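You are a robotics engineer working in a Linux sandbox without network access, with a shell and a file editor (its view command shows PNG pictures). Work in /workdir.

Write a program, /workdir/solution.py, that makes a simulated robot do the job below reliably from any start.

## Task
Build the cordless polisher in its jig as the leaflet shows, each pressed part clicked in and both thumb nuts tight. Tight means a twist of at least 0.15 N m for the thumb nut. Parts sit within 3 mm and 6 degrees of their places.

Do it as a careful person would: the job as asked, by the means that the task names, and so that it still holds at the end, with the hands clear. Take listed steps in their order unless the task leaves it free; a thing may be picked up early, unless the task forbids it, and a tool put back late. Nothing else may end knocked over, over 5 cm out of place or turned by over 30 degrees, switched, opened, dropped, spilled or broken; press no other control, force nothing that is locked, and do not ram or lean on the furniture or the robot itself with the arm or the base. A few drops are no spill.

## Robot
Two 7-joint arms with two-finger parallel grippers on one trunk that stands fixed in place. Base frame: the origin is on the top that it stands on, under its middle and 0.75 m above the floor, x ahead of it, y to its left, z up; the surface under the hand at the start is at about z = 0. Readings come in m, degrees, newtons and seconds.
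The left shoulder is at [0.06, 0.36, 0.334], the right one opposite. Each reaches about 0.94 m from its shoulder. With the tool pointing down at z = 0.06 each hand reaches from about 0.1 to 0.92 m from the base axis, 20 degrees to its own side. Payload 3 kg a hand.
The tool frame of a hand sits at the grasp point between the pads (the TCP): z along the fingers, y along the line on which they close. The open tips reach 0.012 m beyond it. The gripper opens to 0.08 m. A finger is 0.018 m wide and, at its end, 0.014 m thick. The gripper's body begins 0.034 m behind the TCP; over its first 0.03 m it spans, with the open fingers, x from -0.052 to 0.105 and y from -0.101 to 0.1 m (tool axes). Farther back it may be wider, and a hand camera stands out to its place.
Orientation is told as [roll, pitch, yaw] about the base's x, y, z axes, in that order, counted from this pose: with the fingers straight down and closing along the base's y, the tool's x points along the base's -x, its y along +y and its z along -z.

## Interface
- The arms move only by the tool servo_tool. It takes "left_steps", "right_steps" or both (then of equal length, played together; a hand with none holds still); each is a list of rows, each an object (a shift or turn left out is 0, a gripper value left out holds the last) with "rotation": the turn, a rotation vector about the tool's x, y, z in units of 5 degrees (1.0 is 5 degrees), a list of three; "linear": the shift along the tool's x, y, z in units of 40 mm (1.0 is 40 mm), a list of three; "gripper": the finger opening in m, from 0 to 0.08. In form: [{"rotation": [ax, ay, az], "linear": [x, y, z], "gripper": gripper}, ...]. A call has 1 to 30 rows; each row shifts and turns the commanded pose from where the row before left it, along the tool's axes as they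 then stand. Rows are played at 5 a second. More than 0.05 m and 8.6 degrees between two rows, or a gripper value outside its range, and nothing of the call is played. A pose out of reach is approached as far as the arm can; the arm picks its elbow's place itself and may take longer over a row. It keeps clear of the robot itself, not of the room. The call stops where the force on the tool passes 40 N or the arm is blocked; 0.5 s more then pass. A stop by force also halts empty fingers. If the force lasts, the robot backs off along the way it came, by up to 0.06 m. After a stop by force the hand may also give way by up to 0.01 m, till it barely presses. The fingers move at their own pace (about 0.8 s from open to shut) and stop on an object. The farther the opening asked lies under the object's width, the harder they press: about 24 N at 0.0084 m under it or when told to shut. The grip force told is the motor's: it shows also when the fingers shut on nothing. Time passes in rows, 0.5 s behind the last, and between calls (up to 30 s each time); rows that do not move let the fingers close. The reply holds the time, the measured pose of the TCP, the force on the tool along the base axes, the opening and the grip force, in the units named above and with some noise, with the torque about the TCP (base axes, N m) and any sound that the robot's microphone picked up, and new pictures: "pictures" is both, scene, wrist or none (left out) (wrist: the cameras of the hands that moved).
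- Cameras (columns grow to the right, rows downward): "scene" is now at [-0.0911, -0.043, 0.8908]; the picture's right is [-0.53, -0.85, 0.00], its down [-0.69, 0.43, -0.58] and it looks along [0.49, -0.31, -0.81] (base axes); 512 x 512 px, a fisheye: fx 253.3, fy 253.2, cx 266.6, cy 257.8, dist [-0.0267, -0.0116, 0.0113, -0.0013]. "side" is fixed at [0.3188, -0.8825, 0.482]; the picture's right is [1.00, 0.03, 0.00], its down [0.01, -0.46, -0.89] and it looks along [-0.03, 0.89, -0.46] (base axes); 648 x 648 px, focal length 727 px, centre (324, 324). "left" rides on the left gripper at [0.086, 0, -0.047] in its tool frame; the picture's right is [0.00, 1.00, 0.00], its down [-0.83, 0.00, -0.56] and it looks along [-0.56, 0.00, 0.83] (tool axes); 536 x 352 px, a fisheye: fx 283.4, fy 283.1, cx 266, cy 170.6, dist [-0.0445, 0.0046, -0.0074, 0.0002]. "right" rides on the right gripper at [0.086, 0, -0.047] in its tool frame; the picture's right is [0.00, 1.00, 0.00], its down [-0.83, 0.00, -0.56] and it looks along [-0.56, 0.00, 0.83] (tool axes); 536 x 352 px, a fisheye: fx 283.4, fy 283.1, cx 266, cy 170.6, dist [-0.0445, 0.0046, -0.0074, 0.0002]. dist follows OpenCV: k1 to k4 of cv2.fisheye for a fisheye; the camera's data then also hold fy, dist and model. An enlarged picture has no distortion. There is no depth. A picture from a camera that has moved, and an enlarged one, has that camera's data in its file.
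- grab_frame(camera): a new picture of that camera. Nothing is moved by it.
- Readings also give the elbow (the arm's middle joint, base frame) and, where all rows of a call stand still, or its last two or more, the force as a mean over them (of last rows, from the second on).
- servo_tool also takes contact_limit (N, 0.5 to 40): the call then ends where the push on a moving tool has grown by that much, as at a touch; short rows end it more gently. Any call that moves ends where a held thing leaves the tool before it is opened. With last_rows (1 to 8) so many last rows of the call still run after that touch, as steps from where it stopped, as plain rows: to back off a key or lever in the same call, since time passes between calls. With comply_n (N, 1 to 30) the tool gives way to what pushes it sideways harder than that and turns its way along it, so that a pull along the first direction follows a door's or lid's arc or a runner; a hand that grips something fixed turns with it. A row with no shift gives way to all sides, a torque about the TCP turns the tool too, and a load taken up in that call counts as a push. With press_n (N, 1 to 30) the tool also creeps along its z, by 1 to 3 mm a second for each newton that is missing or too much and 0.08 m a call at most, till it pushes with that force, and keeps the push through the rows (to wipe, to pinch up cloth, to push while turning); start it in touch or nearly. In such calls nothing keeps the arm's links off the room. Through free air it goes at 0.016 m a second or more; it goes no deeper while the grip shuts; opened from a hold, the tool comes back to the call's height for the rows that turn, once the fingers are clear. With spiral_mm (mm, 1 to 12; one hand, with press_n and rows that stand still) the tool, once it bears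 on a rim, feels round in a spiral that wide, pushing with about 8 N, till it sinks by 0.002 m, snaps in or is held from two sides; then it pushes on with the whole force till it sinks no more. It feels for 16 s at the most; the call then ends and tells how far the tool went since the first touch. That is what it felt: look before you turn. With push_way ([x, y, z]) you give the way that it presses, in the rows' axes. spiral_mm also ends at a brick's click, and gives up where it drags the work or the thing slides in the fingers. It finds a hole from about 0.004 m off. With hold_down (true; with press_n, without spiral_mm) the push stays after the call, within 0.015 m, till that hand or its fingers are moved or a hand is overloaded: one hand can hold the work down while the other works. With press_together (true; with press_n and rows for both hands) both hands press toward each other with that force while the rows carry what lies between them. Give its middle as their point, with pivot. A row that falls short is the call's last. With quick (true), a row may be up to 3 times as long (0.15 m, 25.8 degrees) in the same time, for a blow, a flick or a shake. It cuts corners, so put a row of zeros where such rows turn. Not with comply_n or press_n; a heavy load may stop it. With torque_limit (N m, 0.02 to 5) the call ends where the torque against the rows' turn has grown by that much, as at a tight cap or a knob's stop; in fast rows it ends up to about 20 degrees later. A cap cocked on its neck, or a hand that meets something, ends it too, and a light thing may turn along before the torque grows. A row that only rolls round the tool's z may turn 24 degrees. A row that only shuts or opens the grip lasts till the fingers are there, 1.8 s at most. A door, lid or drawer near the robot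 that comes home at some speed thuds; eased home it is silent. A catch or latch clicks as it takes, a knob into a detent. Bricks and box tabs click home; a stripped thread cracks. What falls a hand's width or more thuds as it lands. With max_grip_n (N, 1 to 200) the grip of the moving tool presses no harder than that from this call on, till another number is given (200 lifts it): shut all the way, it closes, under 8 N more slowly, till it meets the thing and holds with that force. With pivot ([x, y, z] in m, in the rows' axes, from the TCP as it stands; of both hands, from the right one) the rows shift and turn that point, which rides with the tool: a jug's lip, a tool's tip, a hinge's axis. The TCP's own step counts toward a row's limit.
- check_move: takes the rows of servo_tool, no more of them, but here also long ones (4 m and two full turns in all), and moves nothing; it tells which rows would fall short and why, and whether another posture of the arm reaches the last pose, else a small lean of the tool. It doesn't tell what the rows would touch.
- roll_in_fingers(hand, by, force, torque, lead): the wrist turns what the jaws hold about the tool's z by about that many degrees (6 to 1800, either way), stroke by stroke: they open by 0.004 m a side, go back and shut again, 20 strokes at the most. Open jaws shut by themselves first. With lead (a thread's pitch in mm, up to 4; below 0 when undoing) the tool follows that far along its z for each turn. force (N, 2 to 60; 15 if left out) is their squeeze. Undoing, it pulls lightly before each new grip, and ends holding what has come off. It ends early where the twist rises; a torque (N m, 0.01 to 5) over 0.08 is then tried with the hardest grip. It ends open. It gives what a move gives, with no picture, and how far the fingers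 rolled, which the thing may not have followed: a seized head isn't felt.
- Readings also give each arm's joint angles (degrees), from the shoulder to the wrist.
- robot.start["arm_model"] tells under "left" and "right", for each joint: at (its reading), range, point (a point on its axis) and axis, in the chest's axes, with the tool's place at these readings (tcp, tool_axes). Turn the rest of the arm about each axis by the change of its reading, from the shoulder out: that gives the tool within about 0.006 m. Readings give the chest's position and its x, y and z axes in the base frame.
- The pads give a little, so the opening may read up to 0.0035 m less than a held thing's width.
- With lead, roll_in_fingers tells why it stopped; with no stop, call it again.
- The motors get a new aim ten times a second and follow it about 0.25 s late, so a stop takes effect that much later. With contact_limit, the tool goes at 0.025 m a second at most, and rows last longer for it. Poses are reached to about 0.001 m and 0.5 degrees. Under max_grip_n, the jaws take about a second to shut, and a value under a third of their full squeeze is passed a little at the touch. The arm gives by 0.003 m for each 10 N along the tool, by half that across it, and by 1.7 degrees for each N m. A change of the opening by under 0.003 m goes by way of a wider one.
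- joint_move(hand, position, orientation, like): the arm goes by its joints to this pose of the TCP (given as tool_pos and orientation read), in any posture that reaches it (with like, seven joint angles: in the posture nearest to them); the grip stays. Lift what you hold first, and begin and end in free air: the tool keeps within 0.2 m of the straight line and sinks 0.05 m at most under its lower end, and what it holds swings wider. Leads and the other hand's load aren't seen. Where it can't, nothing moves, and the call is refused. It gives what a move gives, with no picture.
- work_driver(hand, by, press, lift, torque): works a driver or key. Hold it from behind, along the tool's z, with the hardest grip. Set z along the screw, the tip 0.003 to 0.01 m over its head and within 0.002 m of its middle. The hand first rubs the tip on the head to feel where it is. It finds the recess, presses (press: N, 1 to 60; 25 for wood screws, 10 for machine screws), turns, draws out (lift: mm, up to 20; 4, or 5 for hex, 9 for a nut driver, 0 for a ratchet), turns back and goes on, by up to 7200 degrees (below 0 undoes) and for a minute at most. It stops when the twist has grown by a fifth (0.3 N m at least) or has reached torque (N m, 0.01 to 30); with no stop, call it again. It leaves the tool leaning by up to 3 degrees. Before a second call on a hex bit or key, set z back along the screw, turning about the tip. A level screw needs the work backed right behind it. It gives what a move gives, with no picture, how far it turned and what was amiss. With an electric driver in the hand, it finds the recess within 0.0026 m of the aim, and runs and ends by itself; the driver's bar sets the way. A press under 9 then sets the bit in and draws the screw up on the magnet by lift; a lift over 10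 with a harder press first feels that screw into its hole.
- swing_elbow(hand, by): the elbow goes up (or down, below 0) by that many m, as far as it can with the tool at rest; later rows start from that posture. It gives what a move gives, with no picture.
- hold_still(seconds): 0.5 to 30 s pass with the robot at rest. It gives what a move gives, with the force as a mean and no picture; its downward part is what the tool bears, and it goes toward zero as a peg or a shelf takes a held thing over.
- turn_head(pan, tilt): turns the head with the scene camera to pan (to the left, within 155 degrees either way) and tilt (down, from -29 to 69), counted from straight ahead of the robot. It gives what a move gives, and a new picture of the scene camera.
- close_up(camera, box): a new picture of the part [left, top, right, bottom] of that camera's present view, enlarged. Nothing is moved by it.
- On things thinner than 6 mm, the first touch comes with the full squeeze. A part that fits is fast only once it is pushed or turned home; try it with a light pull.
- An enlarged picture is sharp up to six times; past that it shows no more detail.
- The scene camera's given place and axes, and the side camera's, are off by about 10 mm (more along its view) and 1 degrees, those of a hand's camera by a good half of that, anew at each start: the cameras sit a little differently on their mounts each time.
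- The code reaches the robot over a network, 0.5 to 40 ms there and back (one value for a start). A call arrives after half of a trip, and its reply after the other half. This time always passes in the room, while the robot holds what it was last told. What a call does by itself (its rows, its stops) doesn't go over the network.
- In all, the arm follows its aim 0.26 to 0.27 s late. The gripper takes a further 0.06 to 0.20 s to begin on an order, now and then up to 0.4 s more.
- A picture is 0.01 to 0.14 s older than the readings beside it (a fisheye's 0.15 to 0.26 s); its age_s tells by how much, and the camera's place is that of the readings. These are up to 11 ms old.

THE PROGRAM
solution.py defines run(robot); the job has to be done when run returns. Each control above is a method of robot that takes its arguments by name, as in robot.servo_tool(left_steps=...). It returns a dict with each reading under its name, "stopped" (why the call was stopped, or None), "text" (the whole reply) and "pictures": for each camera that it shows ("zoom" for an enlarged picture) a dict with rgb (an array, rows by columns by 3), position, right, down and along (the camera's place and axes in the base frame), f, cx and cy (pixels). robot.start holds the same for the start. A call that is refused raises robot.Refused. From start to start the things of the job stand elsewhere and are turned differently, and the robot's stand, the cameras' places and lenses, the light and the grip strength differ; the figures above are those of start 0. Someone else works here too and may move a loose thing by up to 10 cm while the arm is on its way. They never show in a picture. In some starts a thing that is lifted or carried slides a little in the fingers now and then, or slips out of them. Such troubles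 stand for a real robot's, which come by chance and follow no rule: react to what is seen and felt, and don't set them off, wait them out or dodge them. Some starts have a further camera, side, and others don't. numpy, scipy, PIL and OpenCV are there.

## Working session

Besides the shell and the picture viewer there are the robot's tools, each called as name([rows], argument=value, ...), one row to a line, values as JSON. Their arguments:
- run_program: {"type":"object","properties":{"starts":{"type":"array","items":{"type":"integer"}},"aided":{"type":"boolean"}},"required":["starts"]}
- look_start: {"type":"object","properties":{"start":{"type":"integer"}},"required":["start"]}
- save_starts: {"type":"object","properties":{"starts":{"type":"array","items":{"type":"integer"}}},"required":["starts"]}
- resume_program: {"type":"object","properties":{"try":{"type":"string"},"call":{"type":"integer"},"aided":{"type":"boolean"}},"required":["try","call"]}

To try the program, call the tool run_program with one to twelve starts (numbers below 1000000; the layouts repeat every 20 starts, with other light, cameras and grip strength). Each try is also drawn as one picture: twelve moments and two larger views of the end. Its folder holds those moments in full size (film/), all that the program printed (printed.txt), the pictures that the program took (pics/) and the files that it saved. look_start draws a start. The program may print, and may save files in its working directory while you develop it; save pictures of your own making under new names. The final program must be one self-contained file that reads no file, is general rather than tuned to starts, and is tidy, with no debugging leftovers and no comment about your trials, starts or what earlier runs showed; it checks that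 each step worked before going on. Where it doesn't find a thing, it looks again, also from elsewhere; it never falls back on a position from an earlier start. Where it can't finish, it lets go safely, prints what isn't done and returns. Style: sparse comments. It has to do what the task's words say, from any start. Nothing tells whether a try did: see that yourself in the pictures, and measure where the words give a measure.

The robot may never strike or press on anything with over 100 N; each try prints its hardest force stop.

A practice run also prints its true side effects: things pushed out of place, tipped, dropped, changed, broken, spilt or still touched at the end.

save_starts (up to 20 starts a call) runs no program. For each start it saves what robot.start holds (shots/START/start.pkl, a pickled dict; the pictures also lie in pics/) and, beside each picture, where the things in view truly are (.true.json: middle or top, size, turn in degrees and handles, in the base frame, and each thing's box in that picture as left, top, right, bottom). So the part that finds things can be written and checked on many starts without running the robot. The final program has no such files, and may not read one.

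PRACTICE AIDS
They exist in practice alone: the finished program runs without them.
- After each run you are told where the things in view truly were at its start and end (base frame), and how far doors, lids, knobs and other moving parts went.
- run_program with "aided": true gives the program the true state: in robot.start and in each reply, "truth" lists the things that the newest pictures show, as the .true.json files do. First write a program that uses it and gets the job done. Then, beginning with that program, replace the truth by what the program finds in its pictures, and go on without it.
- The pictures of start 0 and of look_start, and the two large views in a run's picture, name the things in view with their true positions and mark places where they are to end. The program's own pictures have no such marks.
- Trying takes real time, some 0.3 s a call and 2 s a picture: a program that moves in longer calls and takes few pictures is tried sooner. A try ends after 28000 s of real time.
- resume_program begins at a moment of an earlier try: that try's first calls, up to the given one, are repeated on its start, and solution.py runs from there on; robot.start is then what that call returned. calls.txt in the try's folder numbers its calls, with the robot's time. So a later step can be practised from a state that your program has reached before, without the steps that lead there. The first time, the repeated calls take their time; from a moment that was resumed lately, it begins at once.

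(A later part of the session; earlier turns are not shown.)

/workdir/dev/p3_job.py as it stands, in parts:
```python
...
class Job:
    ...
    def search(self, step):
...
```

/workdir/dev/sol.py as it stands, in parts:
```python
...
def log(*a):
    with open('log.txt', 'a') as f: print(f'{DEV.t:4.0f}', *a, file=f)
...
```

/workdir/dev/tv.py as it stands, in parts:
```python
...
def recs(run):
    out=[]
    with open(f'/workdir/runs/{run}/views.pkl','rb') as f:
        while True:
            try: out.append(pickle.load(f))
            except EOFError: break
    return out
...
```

```bash
cd /workdir; for s in 66 74 75 76 77 78 79; do echo "-- $s"; grep -E "PULL (button|wheel|pad) [0-9-]" runs/039_start$s/log.txt | sed 's/{.*//' | cut -c1-200;  grep -E "== |heard|roll |tamp" runs/039_start$s/log.txt | sed -E 's/^ *[0-9]+ +//; s/== (first|second) thumb nut call.*/|NUT/; s/== ([a-z]+ )?([a-z]+) call.*/|\U\2/; s/\*\*\* heard: (.*) call.*/\1/; s/roll .*rose to the torque.*/TIGHT/; s/pretamp.*/./; s/tamp ([a-z]+) ([0-9]+) ([-0-9.]+).*/t-\1/' | tr '\n' ' ' | cut -c1-900; echo; done
```

```text
-- 66
 922 PULL button 1.0:1.0 1.0:0.2 1.9:-0.6 3.0:-0.3 3.0:-0.7 4.2:0.1 4.9:0.2 6.0:-0.3 6.8:0.3 6.9:-0.2  
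 939 PULL wheel 0.6:-2.5 1.5:-0.5 POP 
 962 PULL pad 0.0:1.1 1.3:3.0 1.5:-1.8 1.5:-1.4 2.3:-4.0 2.9:-3.5 3.9:-4.1 4.4:-3.1 5.7:-2.3 5.7:-2.8  
|BEARING t-bearing |SPINDLE snap |BUSH |MOTOR t-motor |SWITCH snap |CONTROL snap |PACK |SHELL |NUT TIGHT |NUT TIGHT |BUTTON pop snap . t-spindle . t-speed . t-button |WHEEL snap |RING pop snap . t-spindle . t-wheel . t-button |PLATE snap, pop . t-wheel . t-button |PAD snap . t-pad . t-wheel . t-button pop 

-- 74
 846 PULL button 1.4:2.1 1.4:0.3 2.2:-1.2 3.3:-0.5 4.4:0.3 5.1:0.5 5.1:-0.3 5.8:-0.2 7.0:-0.2 8.0:-0.8  
 866 PULL wheel 0.0:0.5 1.0:-1.0 POP 
 892 PULL pad 1.2:1.7 1.2:1.7 1.6:-3.4 3.4:-4.0 3.3:-3.3 4.0:-3.7 4.5:-3.6 5.3:-4.7 6.2:-3.2 6.2:-3.3  
|BEARING t-bearing |SPINDLE snap |BUSH pop snap . t-spindle |MOTOR t-motor |SWITCH snap |CONTROL snap |PACK |SHELL |NUT TIGHT |NUT TIGHT |BUTTON snap, pop . t-spindle . t-speed . t-button |WHEEL snap |RING |PLATE pop snap . t-wheel . t-button |PAD snap . t-pad . t-wheel . t-button pop 

-- 75
 902 PULL button 0.0:0.2 1.4:0.6 2.0:0.5 2.0:-0.4 3.2:0.6 4.3:0.2 4.3:-0.1 5.1:-0.1 6.0:-0.3 7.0:0.1  
 922 PULL wheel 0.6:-1.2 0.6:-1.6 1.6:0.3 POP 
 949 PULL pad 1.0:1.9 1.0:1.7 1.7:-3.5 2.4:-3.3 3.6:-4.5 4.1:-3.3 4.5:-4.2 4.9:-3.5 6.3:-4.1 6.8:-3.5  
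|BEARING t-bearing |SPINDLE snap |BUSH pop snap . t-spindle |MOTOR t-motor |SWITCH snap |CONTROL snap |PACK |SHELL |NUT TIGHT |NUT TIGHT |BUTTON pop, snap . t-spindle . t-speed . t-button |WHEEL snap |RING pop snap . t-spindle . t-wheel . t-button |PLATE pop snap . t-wheel . t-button |PAD snap . t-pad . t-wheel . t-button pop 

-- 76
1016 PULL button 0.0:-0.1 1.3:1.0 1.3:1.2 2.2:0.1 3.1:0.4 4.0:0.1 4.9:-0.1 4.9:0.2 5.9:-0.5 6.7:-0.4  
1032 PULL wheel 0.0:0.3 2.0:0.7 POP 
1060 PULL pad 1.5:1.8 1.6:1.0 1.6:1.1 2.0:-2.9 2.5:-3.8 3.4:-3.6 3.8:-3.1 5.5:-3.8 6.0:-4.5 7.3:-4.3  
|BEARING t-bearing |SPINDLE snap |BUSH pop snap . t-spindle |MOTOR t-motor |SWITCH snap |CONTROL snap |PACK |SHELL pop snap . t-spindle . t-speed . t-switch |NUT roll ['fingers rolled: 120.0'] TIGHT |NUT TIGHT |BUTTON snap, pop . t-spindle . t-speed . t-button |WHEEL snap |RING pop snap . t-spindle . t-wheel . t-button |PLATE snap, pop . t-wheel . t-button |PAD snap . t-pad . t-wheel . t-button pop 

-- 77
 992 PULL button 1.2:0.8 1.2:1.6 1.2:0.9 2.2:0.4 3.2:0.7 3.2:0.6 3.9:-0.2 4.8:0.1 5.8:-0.9 6.7:-0.7  
1008 PULL wheel 0.6:-1.8 0.9:-1.4 3.0:-0.6 POP 
1034 PULL pad 0.4:1.2 0.8:-2.8 0.9:-3.7 2.1:-3.1 2.5:-2.9 3.0:-2.7 4.0:-3.3 4.3:-3.8 5.6:-3.5 5.6:-3.2  
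|BEARING t-bearing |SPINDLE snap |BUSH |MOTOR t-motor |SWITCH snap |CONTROL snap |PACK |SHELL pop snap . t-spindle . t-speed . t-switch |NUT TIGHT |NUT TIGHT |BUTTON pop snap . t-spindle . t-speed . t-button |WHEEL snap |RING pop snap . t-spindle . t-wheel . t-button |PLATE pop snap . t-wheel . t-button |PAD snap . t-pad . t-wheel . t-button pop 

-- 78
 956 PULL button 1.2:0.5 1.3:0.6 1.3:0.7 2.2:0.1 3.2:-0.7 4.1:-0.3 5.2:-0.4 5.2:-0.2 5.2:-0.2 6.1:-0.3  
 973 PULL wheel 0.9:-1.3 2.6:0.2 POP 
 994 PULL pad 0.0:0.1 1.1:2.4 1.3:-1.7 2.1:-3.2 2.2:-3.5 3.5:-2.6 4.1:-3.6 5.1:-0.1 POP 
|BEARING t-bearing |SPINDLE snap |BUSH pop snap . t-spindle |MOTOR t-motor |SWITCH snap |CONTROL snap |PACK |SHELL |NUT roll ['fingers rolled: 120.0'] roll ['fingers rolled: 120.0'] TIGHT |NUT TIGHT |BUTTON pop snap . t-spindle . t-speed . t-button |WHEEL snap |RING pop snap . t-spindle . t-wheel . t-button |PLATE pop snap . t-wheel . t-button |PAD snap . t-pad . t-wheel . t-button pop pop 

-- 79
 954 PULL button 0.0:-1.0 1.3:0.6 2.3:0.3 2.3:-0.2 3.2:-1.2 4.3:0.4 5.1:0.0 5.1:-0.1 6.1:0.8 6.1:1.0  
 972 PULL wheel 0.7:-1.6 1.6:0.7 POP 
1000 PULL pad 0.9:2.0 1.0:0.9 2.0:-3.3 2.3:-4.5 2.3:-4.6 4.0:-3.3 4.0:-3.0 5.2:-3.8 6.2:0.4 POP 
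|BEARING t-bearing |SPINDLE snap |BUSH pop snap . t-spindle |MOTOR t-motor |SWITCH snap |CONTROL snap |PACK |SHELL pop snap . t-spindle . t-speed . t-switch |NUT TIGHT |NUT TIGHT |BUTTON pop snap . t-spindle . t-speed . t-button |WHEEL snap |RING pop snap . t-spindle . t-wheel . t-button |PLATE pop snap . t-wheel . t-button |PAD snap . t-pad . t-wheel . t-button pop pop 
```

```bash
cd /workdir; awk '/== spindle bush/,0' runs/039_start80/log.txt | grep -v "cand" | cut -c1-250; sed -n 130,165p runs/039_start80/calls.txt | tr '\n' ';'
```

```text
 168 == spindle bush call 113
 169    pin 0.85 [-0.26  0.75] [271.31  80.77]
 169    plan [150.   0.] [226.95 214.65  21.2 ] False 32.0 tried 0 room 7.4
 172    inspect [(0.98, '[226.64 214.87   6.  ] 0.00', 'TRUE-off [0.36 0.13 0.1 ] yaw -90.0 tilt 0')] [0.98 0.13]
 174    settle 0 [ 0.11 -0.24  1.8 ]
 176    grip [0.06 0.33 0.3 ] gap 16.2 35.0
 176    carry [14, 14, 20, 23, 23, 23, 23, 35, 50, 71, 75, 75, 75] x [227. 232. 271.] 0.97
 181    hold 0.79 [-1.29  0.27 -0.01] TRUE-off [-0.09  0.76  0.6 ] yaw -154.0 tilt 0
 183    settle 2 [-0.21 -0.21 -0.01]
 185    entry -3.5 4 False [ 0.7 -0.3  0.1]
 188    *** heard: pop call 132
 189    *** heard: snap call 133
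 189    seat 1.6 [-1.   0.8  0. ]
 193    settle 0 [ 0.28  0.7  -0.2 ]
 196    tamp bush 8 -0.1 [-0.7  0.2  0.5]
 198    *** heard: pop call 139
 198    settle 0 [-0.22  0.4   0.7 ]
 201    pretamp spindle
 202    tamp spindle 17 -7.9 [ 0.2 -1.1 -0.1]
 204    settle 1 [0.08 0.8  0.6 ]
 207    pretamp spindle
 209    tamp spindle 17 -7.9 [-0.1  0.1 -1. ]
 209 == motor call 147
 211    housing 0.61 [271.56 -29.99   6.  ] 90.07
 211    plan [ 90.25 -16.  ] [227.24 268.93  27.21] False 42.0 tried 0 room 11.6
 213    inspect [(0.8, '[226.57 280.05   6.  ] 90.13', 'TRUE-off [ 0.44 -0.05  0.1 ] yaw -90.0 tilt 0')] [0.8 0.5]
 216    settle 0 [ 0.52  0.11 -0.1 ]
 218    grip [-0.19 -0.15 -0.31] gap 27.1 34.8
 218    carry [6, 6, 6, 6, 6, 15, 15, 15, 21, 39, 54, 54, 54, 21, 42, 54, 54, 16] x [226. 231. 272.] 0.58
 225    hold 0.57 [-1.24  1.21  0.45] TRUE-off [-0.32 -1.29  5.04] yaw -90.0 tilt 13
 225    hold alt 0.73 [-4.02  0.1  -3.25] 12.8
 230    settle 5 [-0.01  0.04  0.07]
 231    entry -4.9 4 False [ 0.9 -1.6  3.7]
 231    seat 2.1 [ 0.9 -1.6  3.7]
 235    SHORT [ 1.31 -0.91  8.4 ] [ 36.4  17.8  21.3 146.2 -21.6  18.3 -12.7] ['t: 235.1']
 236    STOP servo_tool stopped in row 1 (right hand): the force on the tool passed its limit at 51 N (the readings are from after the stop); the commanded pose is now the measured one
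 236 TROUBLE stopped in row 1 (right hand): the force on the tool passed its limit at 51 N (the readings are from after the stop); the commanded pose is now the measured one
 253      tumbled search
 253    hunt [271.  33.] 55 0.79 [275.64  34.21  23.3 ] 89.95 tilt 37.5 TRUE-off [-0.12  0.21 -0.68] yaw -91.0 tilt 35
 262    housing 0.52 [271.58 -29.44   6.  ] 90.06
 262    plan [ 80. -10.] [272.08  28.5   41.01] True 47.8 tried 0 room 8.4
 268    settle 3 [ 0.56  0.5  -0.04]
 272    grip [ 0.62  0.   -1.31] gap 27.3 35.2
 272 TROUBLE the motor has to be turned up
 272    righting [209.15 243.44  26.37] [266.12  20.  ] left 14 drop 0 refused 4
 272    carry [62, 62, 62, 29, 29, 25, 25, 25, 25, 24, 24, 24, 23, 23, 20, 21, 21, 21, 21, 21, 20, 20, 19, 10, 9, 9, 8, 8, 13, 13, 13] x [273. 211. 209.] 0.54
 282    settle 1 [ 0.05  0.22 -0.44]
 285    set down [-0.05  0.06 -0.57] [0.3 0.4 0.1]
 306      tumbled search
 306    hunt [207. 247.] 55 0.97 [209.76 245.44   6.27] -94.06 tilt 1.4 TRUE-off [ 0.34  0.49 -0.21] yaw 86.0 tilt 0
 315    housing 0.63 [271.15 -29.42   6.  ] 90.02
 324 TROUBLE no way was found to take the motor
 343      tumbled search
 343    hunt [210. 246.] 55 0.97 [209.89 245.74   6.11] -94.11 tilt 1.5 TRUE-off [0.75 0.3  0.03] yaw 86.0 tilt 0
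 351    housing 0.61 [271.28 -29.46   6.  ] 90.04
 361 TROUBLE no way was found to take the motor
 362 Traceback (most recent call last):
  File "solution.py", line 1885, in run
    job.run()
    ~~~~~~~^^
  File "solution.py", line 1864, in run
    self.build(step)
    ~~~~~~~~~~^^^^^^
  File "solution.py", line 1809, in build
    self.pick(step)
    ~~~~~~~~~^^^^^^
  File "solution.py", line 1482, in pick
    T, tool, poor = self.approach(step)
                    ~~~~~~~~~~~~~^^^^^^
  File "solution.py", line 1464, in approach
    raise Lost(f'no way was found to take the {step.name}')
<run_path>.Lost: no way was found to take the motor

130 183.3 s servo_tool;131 185.0 s servo_tool;132 187.9 s servo_tool;133 189.3 s servo_tool;134 190.2 s servo_tool;135 191.3 s servo_tool;136 192.7 s servo_tool;137 195.6 s servo_tool;138 196.3 s servo_tool;139 197.6 s servo_tool;140 200.6 s servo_tool;141 201.7 s servo_tool;142 202.4 s servo_tool;143 203.8 s servo_tool;144 204.5 s servo_tool;145 207.4 s servo_tool;146 208.6 s servo_tool;147 209.3 s servo_tool;148 210.6 s servo_tool;149 210.9 s close_up;150 211.0 s check_move;151 211.0 s check_move;152 213.3 s servo_tool;153 213.7 s close_up;154 215.5 s servo_tool;155 217.0 s servo_tool;156 218.2 s servo_tool;157 218.5 s check_move;158 218.5 s check_move;159 218.5 s check_move;160 218.5 s check_move;161 219.7 s servo_tool;162 224.6 s servo_tool;163 224.9 s close_up;164 225.9 s servo_tool;165 226.6 s servo_tool;
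```

```bash
cd /workdir; for s in 66 74 78 79; do grep -E "PULL" runs/039_start$s/log.txt | sed -E 's/ [-0-9.]+:[-0-9.]+//g' | cut -c1-330; done
```

```text
 900 PULL before {'earing': 16.0, 'e bush': 32.0, 'motor': 21.0, 'y pack': 20.0, ' shell': 31.0, 'e ring': 49.0, 'pindle': 39.0, 'ontrol': 32.0, 'switch': 32.0, 'mb nut': 49.0, ' wheel': 50.0, 'button': 50.0, ' plate': 70.0, 'ng pad': 88.0, 'ousing': 30.0}
 909 PULL button grip 16.0 24.0 [0.3 0.5 0. ]
 922 PULL button  {'earing': 16.0, 'e bush': 32.0, 'motor': 21.0, 'y pack': 20.0, ' shell': 31.0, 'e ring': 49.0, 'pindle': 39.0, 'ontrol': 32.0, 'switch': 38.0, 'mb nut': 49.0, ' wheel': 50.0, 'button': 57.0, ' plate': 70.0, 'ng pad': 88.0, 'ousing': 30.0}
 935 PULL wheel grip 15.0 23.7 [-0.3  0.   0.1]
 939 PULL wheel POP {'earing': 16.0, 'e bush': 32.0, 'motor': 21.0, 'y pack': 20.0, ' shell': 31.0, 'e ring': 49.0, 'pindle': 39.0, 'ontrol': 32.0, 'switch': 33.0, 'mb nut': 49.0, ' wheel': 52.0, 'button': 52.0, ' plate': 70.0, 'ng pad': 88.0, 'ousing': 30.0}
 948 PULL pad grip 53.8 19.6 [-1.3 -0.2  1.1]
 962 PULL pad  {'earing': 20.0, 'e bush': 37.0, 'motor': 24.0, 'y pack': 21.0, ' shell': 33.0, 'e ring': 53.0, 'pindle': 45.0, 'ontrol': 34.0, 'switch': 35.0, 'mb nut': 49.0, ' wheel': 54.0, 'button': 54.0, ' plate': 75.0, 'ng pad': 94.0, 'ousing': 32.0}
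 825 PULL before {'earing': 16.0, 'e bush': 32.0, 'motor': 21.0, 'y pack': 20.0, ' shell': 31.0, 'e ring': 49.0, 'pindle': 39.0, 'ontrol': 32.0, 'switch': 32.0, 'mb nut': 49.0, ' wheel': 50.0, 'button': 50.0, ' plate': 70.0, 'ng pad': 88.0, 'ousing': 30.0}
 832 PULL button grip 15.7 25.1 [-0.4 -0.3 -0.5]
 846 PULL button  {'earing': 16.0, 'e bush': 32.0, 'motor': 21.0, 'y pack': 20.0, ' shell': 31.0, 'e ring': 49.0, 'pindle': 39.0, 'ontrol': 32.0, 'switch': 39.0, 'mb nut': 49.0, ' wheel': 50.0, 'button': 58.0, ' plate': 70.0, 'ng pad': 88.0, 'ousing': 30.0}
 862 PULL wheel grip 14.7 24.4 [-0.2  1.3  0.3]
 866 PULL wheel POP {'earing': 16.0, 'e bush': 32.0, 'motor': 21.0, 'y pack': 20.0, ' shell': 31.0, 'e ring': 49.0, 'pindle': 39.0, 'ontrol': 32.0, 'switch': 33.0, 'mb nut': 49.0, ' wheel': 52.0, 'button': 52.0, ' plate': 70.0, 'ng pad': 88.0, 'ousing': 30.0}
 878 PULL pad grip 53.699999999999996 20.5 [ 0.3 -0.1  0.7]
 892 PULL pad  {'earing': 20.0, 'e bush': 38.0, 'motor': 25.0, 'y pack': 21.0, ' shell': 34.0, 'e ring': 54.0, 'pindle': 45.0, 'ontrol': 34.0, 'switch': 35.0, 'mb nut': 49.0, ' wheel': 54.0, 'button': 54.0, ' plate': 76.0, 'ng pad': 95.0, 'ousing': 32.0}
 933 PULL before {'earing': 16.0, 'e bush': 32.0, 'motor': 21.0, 'y pack': 20.0, ' shell': 31.0, 'e ring': 49.0, 'pindle': 39.0, 'ontrol': 32.0, 'switch': 31.0, 'mb nut': 49.0, ' wheel': 50.0, 'button': 50.0, ' plate': 70.0, 'ng pad': 88.0, 'ousing': 30.0}
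 942 PULL button grip 15.9 19.2 [ 0.   0.1 -0.7]
 956 PULL button  {'earing': 16.0, 'e bush': 32.0, 'motor': 21.0, 'y pack': 20.0, ' shell': 31.0, 'e ring': 49.0, 'pindle': 39.0, 'ontrol': 32.0, 'switch': 37.0, 'mb nut': 49.0, ' wheel': 50.0, 'button': 56.0, ' plate': 70.0, 'ng pad': 88.0, 'ousing': 30.0}
 969 PULL wheel grip 14.9 21.9 [ 0.3  0.2 -0.1]
 973 PULL wheel POP {'earing': 16.0, 'e bush': 32.0, 'motor': 21.0, 'y pack': 20.0, ' shell': 31.0, 'e ring': 49.0, 'pindle': 39.0, 'ontrol': 32.0, 'switch': 33.0, 'mb nut': 49.0, ' wheel': 53.0, 'button': 52.0, ' plate': 70.0, 'ng pad': 88.0, 'ousing': 30.0}
 983 PULL pad grip 53.900000000000006 16.7 [ 0.9 -0.6  0.7]
 994 PULL pad POP {'earing': 16.0, 'e bush': 33.0, 'motor': 21.0, 'y pack': 20.0, ' shell': 31.0, 'e ring': 49.0, 'pindle': 40.0, 'ontrol': 32.0, 'switch': 33.0, 'mb nut': 49.0, ' wheel': 51.0, 'button': 52.0, ' plate': 71.0, 'ng pad': 94.0, 'ousing': 30.0}
 932 PULL before {'earing': 16.0, 'e bush': 32.0, 'motor': 21.0, 'y pack': 20.0, ' shell': 31.0, 'e ring': 49.0, 'pindle': 39.0, 'ontrol': 32.0, 'switch': 32.0, 'mb nut': 49.0, ' wheel': 50.0, 'button': 50.0, ' plate': 70.0, 'ng pad': 88.0, 'ousing': 30.0}
 941 PULL button grip 15.7 16.8 [ 0.5  0.  -0.1]
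 954 PULL button  {'earing': 16.0, 'e bush': 32.0, 'motor': 21.0, 'y pack': 20.0, ' shell': 31.0, 'e ring': 49.0, 'pindle': 39.0, 'ontrol': 32.0, 'switch': 38.0, 'mb nut': 49.0, ' wheel': 50.0, 'button': 57.0, ' plate': 70.0, 'ng pad': 88.0, 'ousing': 30.0}
 968 PULL wheel grip 15.0 15.2 [-1.4  0.1 -0.4]
 972 PULL wheel POP {'earing': 16.0, 'e bush': 32.0, 'motor': 21.0, 'y pack': 20.0, ' shell': 31.0, 'e ring': 49.0, 'pindle': 39.0, 'ontrol': 32.0, 'switch': 33.0, 'mb nut': 49.0, ' wheel': 52.0, 'button': 52.0, ' plate': 70.0, 'ng pad': 88.0, 'ousing': 30.0}
 988 PULL pad grip 54.1 11.9 [-0.1  0.5  0.5]
1000 PULL pad POP {'earing': 16.0, 'e bush': 33.0, 'motor': 21.0, 'y pack': 20.0, ' shell': 31.0, 'e ring': 49.0, 'pindle': 40.0, 'ontrol': 32.0, 'switch': 33.0, 'mb nut': 49.0, ' wheel': 51.0, 'button': 52.0, ' plate': 71.0, 'ng pad': 95.0, 'ousing': 30.0}
```

```bash
cd /workdir/dev; cat > /tmp/v5.py <<'E'
from tv import *
import re
for run in sys.argv[1:]:
    ev=[]
    for l in open(f'/workdir/runs/{run}/log.txt'):
        m=re.search(r'(\*\*\* heard: .*|== .*) call (\d+)',l)
        if m: ev.append((int(m[2]),m[1]))
    last=None
    for r in recs(run):
        th=r['truth']
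        if not th: continue
        z={t['name'][-7:]:round(t['centre'][2]*1000) for t in th if abs(t['centre'][0]-.272)<.005 and t['name'][-5:] in ('indle','witch','ntrol','utton','wheel','plate','g pad',' bush')}
        if z!=last or r['tag'][0]=='placed': ev.append((r['call'],f"      {r['tag'][0]} {z}"))
        last=z
    print(run)
    for c,t in sorted(ev): print(c,t)
E
PYTHONPATH=.:$PYTHONPATH timeout 100 python /tmp/v5.py 039_start76 039_start66; grep -B2 -A3 "PULL button grip" ../runs/039_start76/log.txt | cut -c1-150
```

```text
039_start76
8       cal {}
53 == ball bearing
85 == geared spindle
98       hold {'spindle': 63}
104 *** heard: snap
108       placed {'spindle': 39}
108 == spindle bush
123       hold {'le bush': 89, 'spindle': 39}
131 *** heard: pop
132 *** heard: snap
136       placed {'le bush': 32, 'spindle': 39}
140 == motor
198 == switch
219       hold {'le bush': 32, 'spindle': 39, 'switch': 50}
223 *** heard: snap
228       placed {'le bush': 32, 'spindle': 39, 'switch': 32}
228 == speed control
245       hold {'le bush': 32, 'spindle': 39, 'control': 51, 'switch': 32}
251 *** heard: snap
255       placed {'le bush': 32, 'spindle': 39, 'control': 32, 'switch': 32}
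255 == battery pack
286       placed {'le bush': 32, 'spindle': 39, 'control': 32, 'switch': 32}
286 == top shell
312 *** heard: pop
318       placed {'le bush': 32, 'spindle': 39, 'control': 32, 'switch': 32}
323 *** heard: snap
334 == first thumb nut
393       placed {'le bush': 32, 'spindle': 39, 'control': 32, 'switch': 32}
393 == second thumb nut
441       placed {'le bush': 32, 'spindle': 39, 'control': 32, 'switch': 32}
441 == power button
454       hold {'le bush': 32, 'spindle': 39, 'control': 32, 'switch': 32, ' button': 71}
463 *** heard: snap, pop
467       placed {'le bush': 32, 'spindle': 39, 'control': 32, 'switch': 32, ' button': 51}
480 == speed wheel
495       hold {'le bush': 32, 'spindle': 39, 'control': 32, 'switch': 32, 'd wheel': 71, ' button': 51}
503 *** heard: snap
507       placed {'le bush': 32, 'spindle': 39, 'control': 32, 'switch': 32, 'd wheel': 50, ' button': 51}
507 == balance ring
532 *** heard: pop
538       placed {'le bush': 32, 'spindle': 39, 'control': 32, 'switch': 32, 'd wheel': 50, ' button': 51}
541 *** heard: snap
553 == backing plate
587       hold {'le bush': 32, 'spindle': 39, 'control': 32, 'switch': 32, 'd wheel': 50, ' button': 51, 'g plate': 95}
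597 *** heard: snap, pop
601       placed {'le bush': 32, 'spindle': 39, 'control': 32, 'switch': 32, 'd wheel': 50, ' button': 50, 'g plate': 70}
611 == polishing pad
665       hold {'le bush': 32, 'spindle': 39, 'control': 32, 'switch': 32, 'd wheel': 50, ' button': 50, 'g plate': 70, 'ing pad': 108}
669 *** heard: snap
673       placed {'le bush': 32, 'spindle': 39, 'control': 32, 'switch': 32, 'd wheel': 50, ' button': 50, 'g plate': 70, 'ing pad': 88}
690       placed {'le bush': 32, 'spindle': 39, 'control': 32, 'switch': 32, 'd wheel': 50, ' button': 50, 'g plate': 70, 'ing pad': 88}
718       placed {'le bush': 32, 'spindle': 39, 'control': 32, 'switch': 33, 'd wheel': 50, ' button': 52, 'g plate': 70, 'ing pad': 88}
731 *** heard: pop
736       placed {'le bush': 32, 'spindle': 39, 'control': 32, 'switch': 33, 'd wheel': 51, ' button': 52, 'g plate': 70, 'ing pad': 88}
039_start66
8       cal {}
56 == ball bearing
83 == geared spindle
96       hold {'spindle': 64}
100 *** heard: snap
104       placed {'spindle': 39}
104 == spindle bush
119       hold {'le bush': 86, 'spindle': 39}
130       placed {'le bush': 32, 'spindle': 39}
130 == motor
160 == switch
179       hold {'le bush': 32, 'spindle': 39, 'switch': 50}
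184 *** heard: snap
188       placed {'le bush': 32, 'spindle': 39, 'switch': 32}
188 == speed control
205       hold {'le bush': 32, 'spindle': 39, 'control': 52, 'switch': 32}
213 *** heard: snap
217       placed {'le bush': 32, 'spindle': 39, 'control': 32, 'switch': 32}
217 == battery pack
247       placed {'le bush': 32, 'spindle': 39, 'control': 32, 'switch': 32}
247 == top shell
279       placed {'le bush': 32, 'spindle': 39, 'control': 32, 'switch': 32}
279 == first thumb nut
331       placed {'le bush': 32, 'spindle': 39, 'control': 32, 'switch': 32}
331 == second thumb nut
413       placed {'le bush': 32, 'spindle': 39, 'control': 32, 'switch': 32}
413 == power button
432       hold {'le bush': 32, 'spindle': 39, 'control': 32, 'switch': 32, ' button': 73}
439 *** heard: pop
440 *** heard: snap
444       placed {'le bush': 32, 'spindle': 39, 'control': 32, 'switch': 33, ' button': 52}
459 == speed wheel
461       pin {'le bush': 32, 'spindle': 39, 'control': 32, 'switch': 32, ' button': 51}
475       hold {'le bush': 32, 'spindle': 39, 'control': 32, 'switch': 32, 'd wheel': 71, ' button': 51}
482 *** heard: snap
486       placed {'le bush': 32, 'spindle': 39, 'control': 32, 'switch': 32, 'd wheel': 50, ' button': 51}
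486 == balance ring
519 *** heard: pop
525       placed {'le bush': 32, 'spindle': 39, 'control': 32, 'switch': 32, 'd wheel': 50, ' button': 51}
529 *** heard: snap
543 == backing plate
578       hold {'le bush': 32, 'spindle': 39, 'control': 32, 'switch': 32, 'd wheel': 50, ' button': 51, 'g plate': 95}
584 *** heard: snap, pop
588       placed {'le bush': 32, 'spindle': 39, 'control': 32, 'switch': 32, 'd wheel': 50, ' button': 50, 'g plate': 70}
596 == polishing pad
600       pin {'le bush': 32, 'spindle': 39, 'control': 32, 'switch': 32, 'd wheel': 50, ' button': 51, 'g plate': 70}
653       hold {'le bush': 32, 'spindle': 39, 'control': 32, 'switch': 32, 'd wheel': 50, ' button': 50, 'g plate': 70, 'ing pad': 104}
660 *** heard: snap
664       placed {'le bush': 32, 'spindle': 39, 'control': 32, 'switch': 32, 'd wheel': 50, ' button': 50, 'g plate': 70, 'ing pad': 88}
684       placed {'le bush': 32, 'spindle': 39, 'control': 32, 'switch': 32, 'd wheel': 50, ' button': 50, 'g plate': 70, 'ing pad': 88}
706       placed {'le bush': 32, 'spindle': 39, 'control': 32, 'switch': 33, 'd wheel': 50, ' button': 52, 'g plate': 70, 'ing pad': 88}
717 *** heard: pop
722       placed {'le bush': 32, 'spindle': 39, 'control': 32, 'switch': 33, 'd wheel': 51, ' button': 52, 'g plate': 70, 'ing pad': 88}
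 996    settle 5 [-0.03 -0.37  0.7 ]
1001    settle 5 [0.27 0.03 0.3 ]
1002 PULL button grip 16.2 20.7 [ 0.  -0.2  0.3]
1016 PULL button 0.0:-0.1 1.3:1.0 1.3:1.2 2.2:0.1 3.1:0.4 4.0:0.1 4.9:-0.1 4.9:0.2 5.9:-0.5 6.7:-0.4  {'earing': 16.0, 'e bush': 32.0, 'motor': 21.0, 
1025    settle 5 [-1.48 -0.24 -0.9 ]
1028    settle 3 [ 0.02 -0.24 -0.6 ]
```

```bash
cd /workdir; grep -c "pop" runs/0[012]*/printed.txt | grep -v ":0" | tr '\n' ' '; echo; for r in $(grep -l "pop" runs/0[01]*/printed.txt | head -8); do echo "#### $r"; grep -E "^==|\*\*\*" $r | sed -E 's/ +/ /g; s/\*\*\* heard: //; s/\[.*\]//' | tr '\n' ' ' | cut -c1-700; echo; done
```

```text
runs/009_start0/printed.txt:1 runs/010_start0/printed.txt:1 runs/019_start0/printed.txt:2 runs/020_start0/printed.txt:1 runs/021_start1/printed.txt:2 runs/021_start3/printed.txt:1 runs/021_start4/printed.txt:2 
#### runs/009_start0/printed.txt
== bearing == spindle  snap  73.6 == bush  pop  114.6  snap  116.4 == motor == speed  snap  180.9 == switch  snap  221.8 == battery 

#### runs/010_start0/printed.txt
== top  pop, pop  335.7 == nut1 == nut2 

#### runs/019_start0/printed.txt
== nut2 == button  snap, pop  483.0 == wheel  snap  511.0 == ring == plate  snap  590.0  snap, pop  599.1 == pad  snap  631.3 
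```

```bash
cd /workdir; python - <<'E'
import glob,re,collections
C=collections.defaultdict(collections.Counter)
for f in sorted(glob.glob('runs/0[23]*/log.txt')):
    run=f.split('/')[1][:3]; step=None; seq=[]
    for l in list(open(f))+['0 == end call']:
        if ' == ' in l:
            if step in('power button','backing plate','speed wheel','switch','speed control','geared spindle','polishing pad') and run not in('034','035','036','037'): C[step][' '.join(seq)]+=1
            step=l.split('== ')[1].split(' call')[0]; seq=[]
        w=l.split()
        if 'heard' in l: seq.append(l.split('heard: ')[1].split(' call')[0].replace(', ','+').upper())
        elif len(w)>2 and w[1] in('entry','seat','SPIRAL'):
            t=w[1] if w[2]!='harder' else 'harder'
            if not seq or seq[-1]!=t: seq.append(t)
        elif len(w)>2 and w[1]=='tamp': seq.append('t'+w[2][:3])
for s,c in C.items():
    print(s)
    for k,n in c.most_common(12): print('   ',n,k[:150])
E
```

```text
geared spindle
    72 entry SNAP seat
    6 entry SNAP SPIRAL seat
    2 entry seat SNAP SPIRAL seat
    1 entry seat SPIRAL seat tspi
    1 entry seat tspi
    1 entry SPIRAL seat tspi tspi
    1 
    1 entry SPIRAL entry seat harder tspi tspi tspi
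    1 SNAP tspi
    1 SNAP
switch
    53 entry SNAP seat
    16 entry SNAP SPIRAL seat
    6 
    2 entry seat SNAP harder
    1 entry seat harder SNAP tswi
    1 entry SNAP seat tswi
speed control
    59 entry SNAP seat
    14 entry SNAP SPIRAL seat
    4 
    1 SNAP tspe
power button
    27 entry SNAP+POP seat tspi tspe tbut
    21 POP entry SNAP seat tspi tspe tbut
    6 
    5 entry POP SNAP seat tspi tspe tbut
    3 POP entry SNAP SPIRAL seat tspi tspe tbut
    3 entry POP+SNAP SPIRAL seat tspi tspe tbut
    3 entry POP+SNAP seat tspi tspe tbut
    2 entry seat harder tbut
    1 entry SPIRAL POP seat SNAP tbut
    1 entry SNAP+POP SPIRAL seat tspi tspe tbut
    1 POP entry SNAP seat
    1 POP
speed wheel
    49 entry SNAP seat
    17 entry SNAP SPIRAL seat
    5 
    2 entry seat harder twhe
    1 entry SNAP seat POP tspi SNAP twhe tbut
    1 entry SNAP seat POP tspi twhe tbut
backing plate
    12 entry POP SNAP seat twhe tbut
    11 POP entry SNAP seat twhe tbut
    10 
    10 entry SNAP+POP seat twhe tbut
    6 entry SNAP+POP seat tpla twhe tbut
    4 entry SNAP+POP SPIRAL seat tpla twhe tbut
    4 POP entry SNAP seat tpla twhe tbut
    3 entry POP SNAP seat tpla twhe tbut
    3 POP entry SNAP SPIRAL seat twhe tbut
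    2 POP entry SNAP SPIRAL seat tpla twhe tbut
    1 entry SNAP+POP
    1 POP entry SNAP seat tpla tpla twhe tbut
polishing pad
    43 entry SNAP seat tpad twhe tbut
    13 
    5 entry SNAP seat tpad twhe tbut POP
    4 SNAP entry seat tpad twhe tbut
    2 entry SNAP SPIRAL seat tpad twhe tbut
    2 entry SNAP seat tpad twhe tbut POP POP
    1 entry seat harder tpad
```

```bash
cd /workdir; ls; wc -l dev/*.py; cat dev/p0_dev.py; cat /tmp/x3.py
```

```text
dev
dev_bak1
dev_bak2
dev_bak3
dev_bak4
dev_bak5
dev_bak6
dev_bak7
dev_bak8
dev_bak9
pics
runs
shots
solution.py
start0
    52 dev/ba.py
    66 dev/base.py
    24 dev/build.py
     8 dev/ed.py
     5 dev/exp.py
    93 dev/head_old.py
    31 dev/kin.py
    74 dev/mech.py
    13 dev/mont.py
    44 dev/opt.py
    70 dev/p0_dev.py
   669 dev/p1_vision.py
   268 dev/p2_arm.py
   954 dev/p3_job.py
  1961 dev/sol.py
    29 dev/stats.py
    42 dev/tv.py
  4403 total

import pickle, base64, time as _time
np.set_printoptions(suppress=True, precision=2, linewidth=220)
class DEV:
    count = 0; t = 0; label = None; things = None; state = None; n = 0
    @classmethod
    def note(c, link, control, args, reply):
        c.t = reply.get('t', c.t)
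        if reply.get('truth'): c.things = reply['truth']
        s = reply.get('stopped')
        for line in reply['text'].splitlines():
            if line.startswith('heard'): log('   ***', line, 'call', c.count)
        if s and 'as much as was asked' not in s and 'torque' not in s and 'bears again' not in s: log('   STOP', control, s[:260])
    @classmethod
    def keep(c, arm, view):
        lens = {k: v for k, v in view.lens.items() if k != 'rgb'}
        with open('views.pkl', 'ab') as f:
            pickle.dump(dict(call=c.count, tag=c.label, hand=arm.hand, lens=lens, tcp=arm.tool[:3, 3], mount=arm.mount, white=arm.white, gap=arm.gap, truth=c.things, jpg=cv2.imencode('.png', view.lens['rgb'])[1]), f)
    @classmethod
    def truth(c, step, T):
        th = c.things
        while isinstance(th, dict): th = th.get('things') or next(iter(th.values()), None)
        if not th: return ''
        th = [t for t in th if t['name'] in step.name]
        if not th: return ''
        mid = apply(T, [5 * (step.kind == 'motor'), 0, step.height / 2])
        t = min(th, key=lambda t: np.linalg.norm(np.array(t['centre']) * 1000 - mid))
        return f"TRUE-off {np.array(t['centre']) * 1000 - mid} yaw {t.get('yaw')} tilt {t.get('tilt')}"
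    @classmethod
    def save(c, job, step):
        log('==', step.name, 'call', c.count)
        if step is STEPS[0] or step.kind == 'lid':
            log('   seen', {k: [(round(float(m), 2), T[:2, 3].round().astype(int).tolist()) for m, T in v] for k, v in job.sightings.items()})
        with open('states.pkl', 'ab') as f:
            pickle.dump((c.count, dict(arms=[(a.mount, a.white) for a in job.arms], arm=job.arms.index(job.arm), done=len(job.done), count=c.count,
                  rest={k: v for k, v in vars(job).items() if k not in ("link", "arms", "arm", "done", "stuck")})), f)
    @classmethod
    def after(c, job, step):
        if step is not STEPS[-1] or not c.things: return
        arm = job.arm
        def zs():
            job.link('grab_frame', camera='scene'); th = c.things
            while isinstance(th, dict): th = th.get('things') or next(iter(th.values()), None)
            return {t['name'][-6:]: round(t['centre'][2] * 1000, 1) for t in th if abs(t['centre'][0] - .272) < .01}
        log('PULL before', zs())
        for s in (STEPS[10], STEPS[11], STEPS[14]):
            seat = job.seat(s); yaw = heading(arm.outward(job.housing))
            arm.move(*job.way_to(hand_pose(seat[:3, 3] + (s.height + HOVER) * UP, yaw)), opening=s.width + 14, rest=2)
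            T, sup = fit([job.look_at(s, seat)], SHAPES[s.kind], seat, [1, 1, 0, 0, 0, 0])
            tool = job.grasp(s, T, yaw, 0); above = moved(tool, 18 * UP)
            arm.move(above, step=20); arm.settle(above); arm.descend(tool[2, 3], 5, 4); arm.settle(tool, within=.2)
            arm.grip(s.width - 6); z0 = arm.tool[2, 3]; job.link.events.clear(); out = []
            log('PULL', s.kind, 'grip', arm.gap, arm.reading('gripper_force'), arm.reading('force'))
            for i in range(10):
                arm.play(arm.plumb(-0.7, 1) + [{}] * 3); out.append((round(arm.tool[2, 3] - z0, 1), arm.reading('force')[2]))
                if 'pop' in job.link.events: break
            log('PULL', s.kind, ' '.join(f'{a}:{b}' for a, b in out), 'POP' * ('pop' in job.link.events), zs())
            job.release(s)
    @classmethod
    def restore(c, job):
        if not c.state: return False
        s = pickle.loads(base64.b64decode(c.state))
        for a, (m, w), lens in zip(job.arms, s['arms'], s['lenses']): a.mount, a.white, a.lens = m, w, dict(lens, rgb=np.zeros((352, 536, 1)))
        job.arm = job.arms[s['arm']]; job.done = STEPS[:s['done']]; c.count = s['count']
        vars(job).update(s['rest'])
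        return True
def log(*a):
    with open('log.txt', 'a') as f: print(f'{DEV.t:4.0f}', *a, file=f)
def tag(*a): DEV.label = a
def desc(T): return f"{T[:3,3]} {heading(T):.2f}"

TRUE=dict(bearing=[(307,155)],spindle=[(232,155)],bush=[(227,215)],motor=[(227,280)],ring=[(227,355)],speed=[(307,215)],switch=[(307,270)],battery=[(302,355)],wheel=[(209,60)],button=[(209,-120)],nut=[(227,-210),(227,-265)],plate=[(230,-345)],pad=[(230,-430)],lid=[(316,-327)])
def things():
    th = DEV.things
    while isinstance(th, dict): th = th.get('things') or next(iter(th.values()), None)
    return th or []
def quick_begin(job):
    for arm in job.arms: arm.rise(420)
    job.arms[1].park()
    guess = job.first_glance()
    for arm in job.arms:
        job.use(arm); job.measure_housing(guess if job.housing is None else job.housing)
    for k, ps in TRUE.items():
        job.sightings[k] = [(0.95, flat([*p, job.mat], 90)) for p in ps]
    job.homes = {kind: job.wanted(kind) for kind in SHAPES}
_play, _carry = Arm.play, Job.carry
INJ = dict(on=False, armed=False)
def play(self, rows, **o):
    if INJ['on'] and len(rows) > 6 and any(abs(np.array(r.get('linear', [0, 0, 0]))[:2]).max() > 0.2 for r in rows):
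        INJ['on'] = INJ['armed'] = False
        k = int(INJ['rng'].integers(0, len(rows) - 1))
        rows = rows[:k] + [dict(rows[k], gripper=min(self.gap + 12, 80) / 1000)] + rows[k + 1:k + 3]
        _play(self, rows); self.link.events.add('left the tool')
        log('   DROP row', k, self.tool[:3, 3])
        raise Trouble('injected: the held thing left the tool')
    return _play(self, rows, **o)
def carry(self, step, goal):
    INJ['on'] = INJ['armed']
    try: _carry(self, step, goal)
    finally: INJ['on'] = False
Arm.play, Job.carry = play, carry
def true_of(job, step, near_to):
    th = [t for t in things() if t['name'] in step.name]
    return min(th, key=lambda t: np.linalg.norm(np.array(t['centre'][:2]) * 1000 - near_to[:2])) if th else None

def right_begin(job):
    for arm in job.arms: arm.rise(420)
    job.arms[1].park()
    guess = job.first_glance()
    for arm in job.arms:
        job.use(arm); job.measure_housing(guess if job.housing is None else job.housing)
    for k, ps in TRUE.items():
        job.sightings[k] = [(0.95, flat([*p, job.mat], 90)) for p in ps]
    job.homes = {kind: job.wanted(kind) for kind in SHAPES}; job.fixtures = job.wanted('spindle')
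def do(job, step, until):
    job.setbacks = 0; log('==', step.name, 'call', DEV.count)
    while step not in job.done and DEV.t < until and job.setbacks < 10:
        try: job.build(step)
        except Trouble as t:
            log('TROUBLE', t); job.recover(step); job.setbacks += 5 if isinstance(t, Lost) else 1
            job.link('grab_frame', camera='scene'); t = true_of(job, step, job.arm.tool[:3, 3])
            if t: log('   TRUE', np.array(t['centre']) * 1000, 'tilt', t['tilt'])
_leads = Job.leads
Job.leads = lambda self, step, place: islice(_leads(self, step, place), 3)
def run(robot):
    import os, re
    job = Job(robot); right_begin(job)
    n = int(re.search(r'start(\d+)', os.getcwd())[1]); INJ['rng'] = np.random.default_rng(n + 100)
    do(job, STEPS[0], 400); step = STEPS[1]; k = n % 12
    if k < 9:
        if k < 5: INJ['armed'] = True
        else:
            job.pick(step); arm = job.arm; arm.move(moved(arm.tool, [0, 0, 25]), step=8)
            rng = INJ['rng']; at = np.array([[265, 140], [275, 180], [250, 115], [300, 130]][k - 5] + [job.mat + 62.])
            arm.move(hand_pose(at, [120, 200, 160, 60][k - 5], [25, 25, -25, 25][k - 5]), step=15, rest=2); arm.grip(30)
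            job.lost, job.held = arm.tool[:3, 3], None; job.recover(step)
    else:
        _pick = Job.pick
        def pick(self, step):
            Job.pick = _pick
            depth = [16, 8, 6][k - 9]; step.tip = 58 - depth; _pick(self, step); step.tip = 34
            self.held = moved(self.held, [0, 0, depth - 24]); arm = self.arm; here = moved(arm.tool, [20, -10, 30]); yaw = 160
            arm.move(moved(arm.tool, [0, 0, 25]), step=8)
            if depth < 10:
                arm.move(hand_pose(here[:3, 3] + [0, 0, 25], yaw, 50 if depth == 6 else -35), rest=2)
                arm.play([{'gripper': 0}] + [{}] * 12, max_grip_n=1); arm.play([{'gripper': 0}, {}, {}], max_grip_n=200)
                arm.move(hand_pose(here[:3, 3], yaw))
        Job.pick = pick
    do(job, step, 480)
    log('RESULT', step in job.done, 'setbacks', job.setbacks)
    job.arm.rise(250)
```

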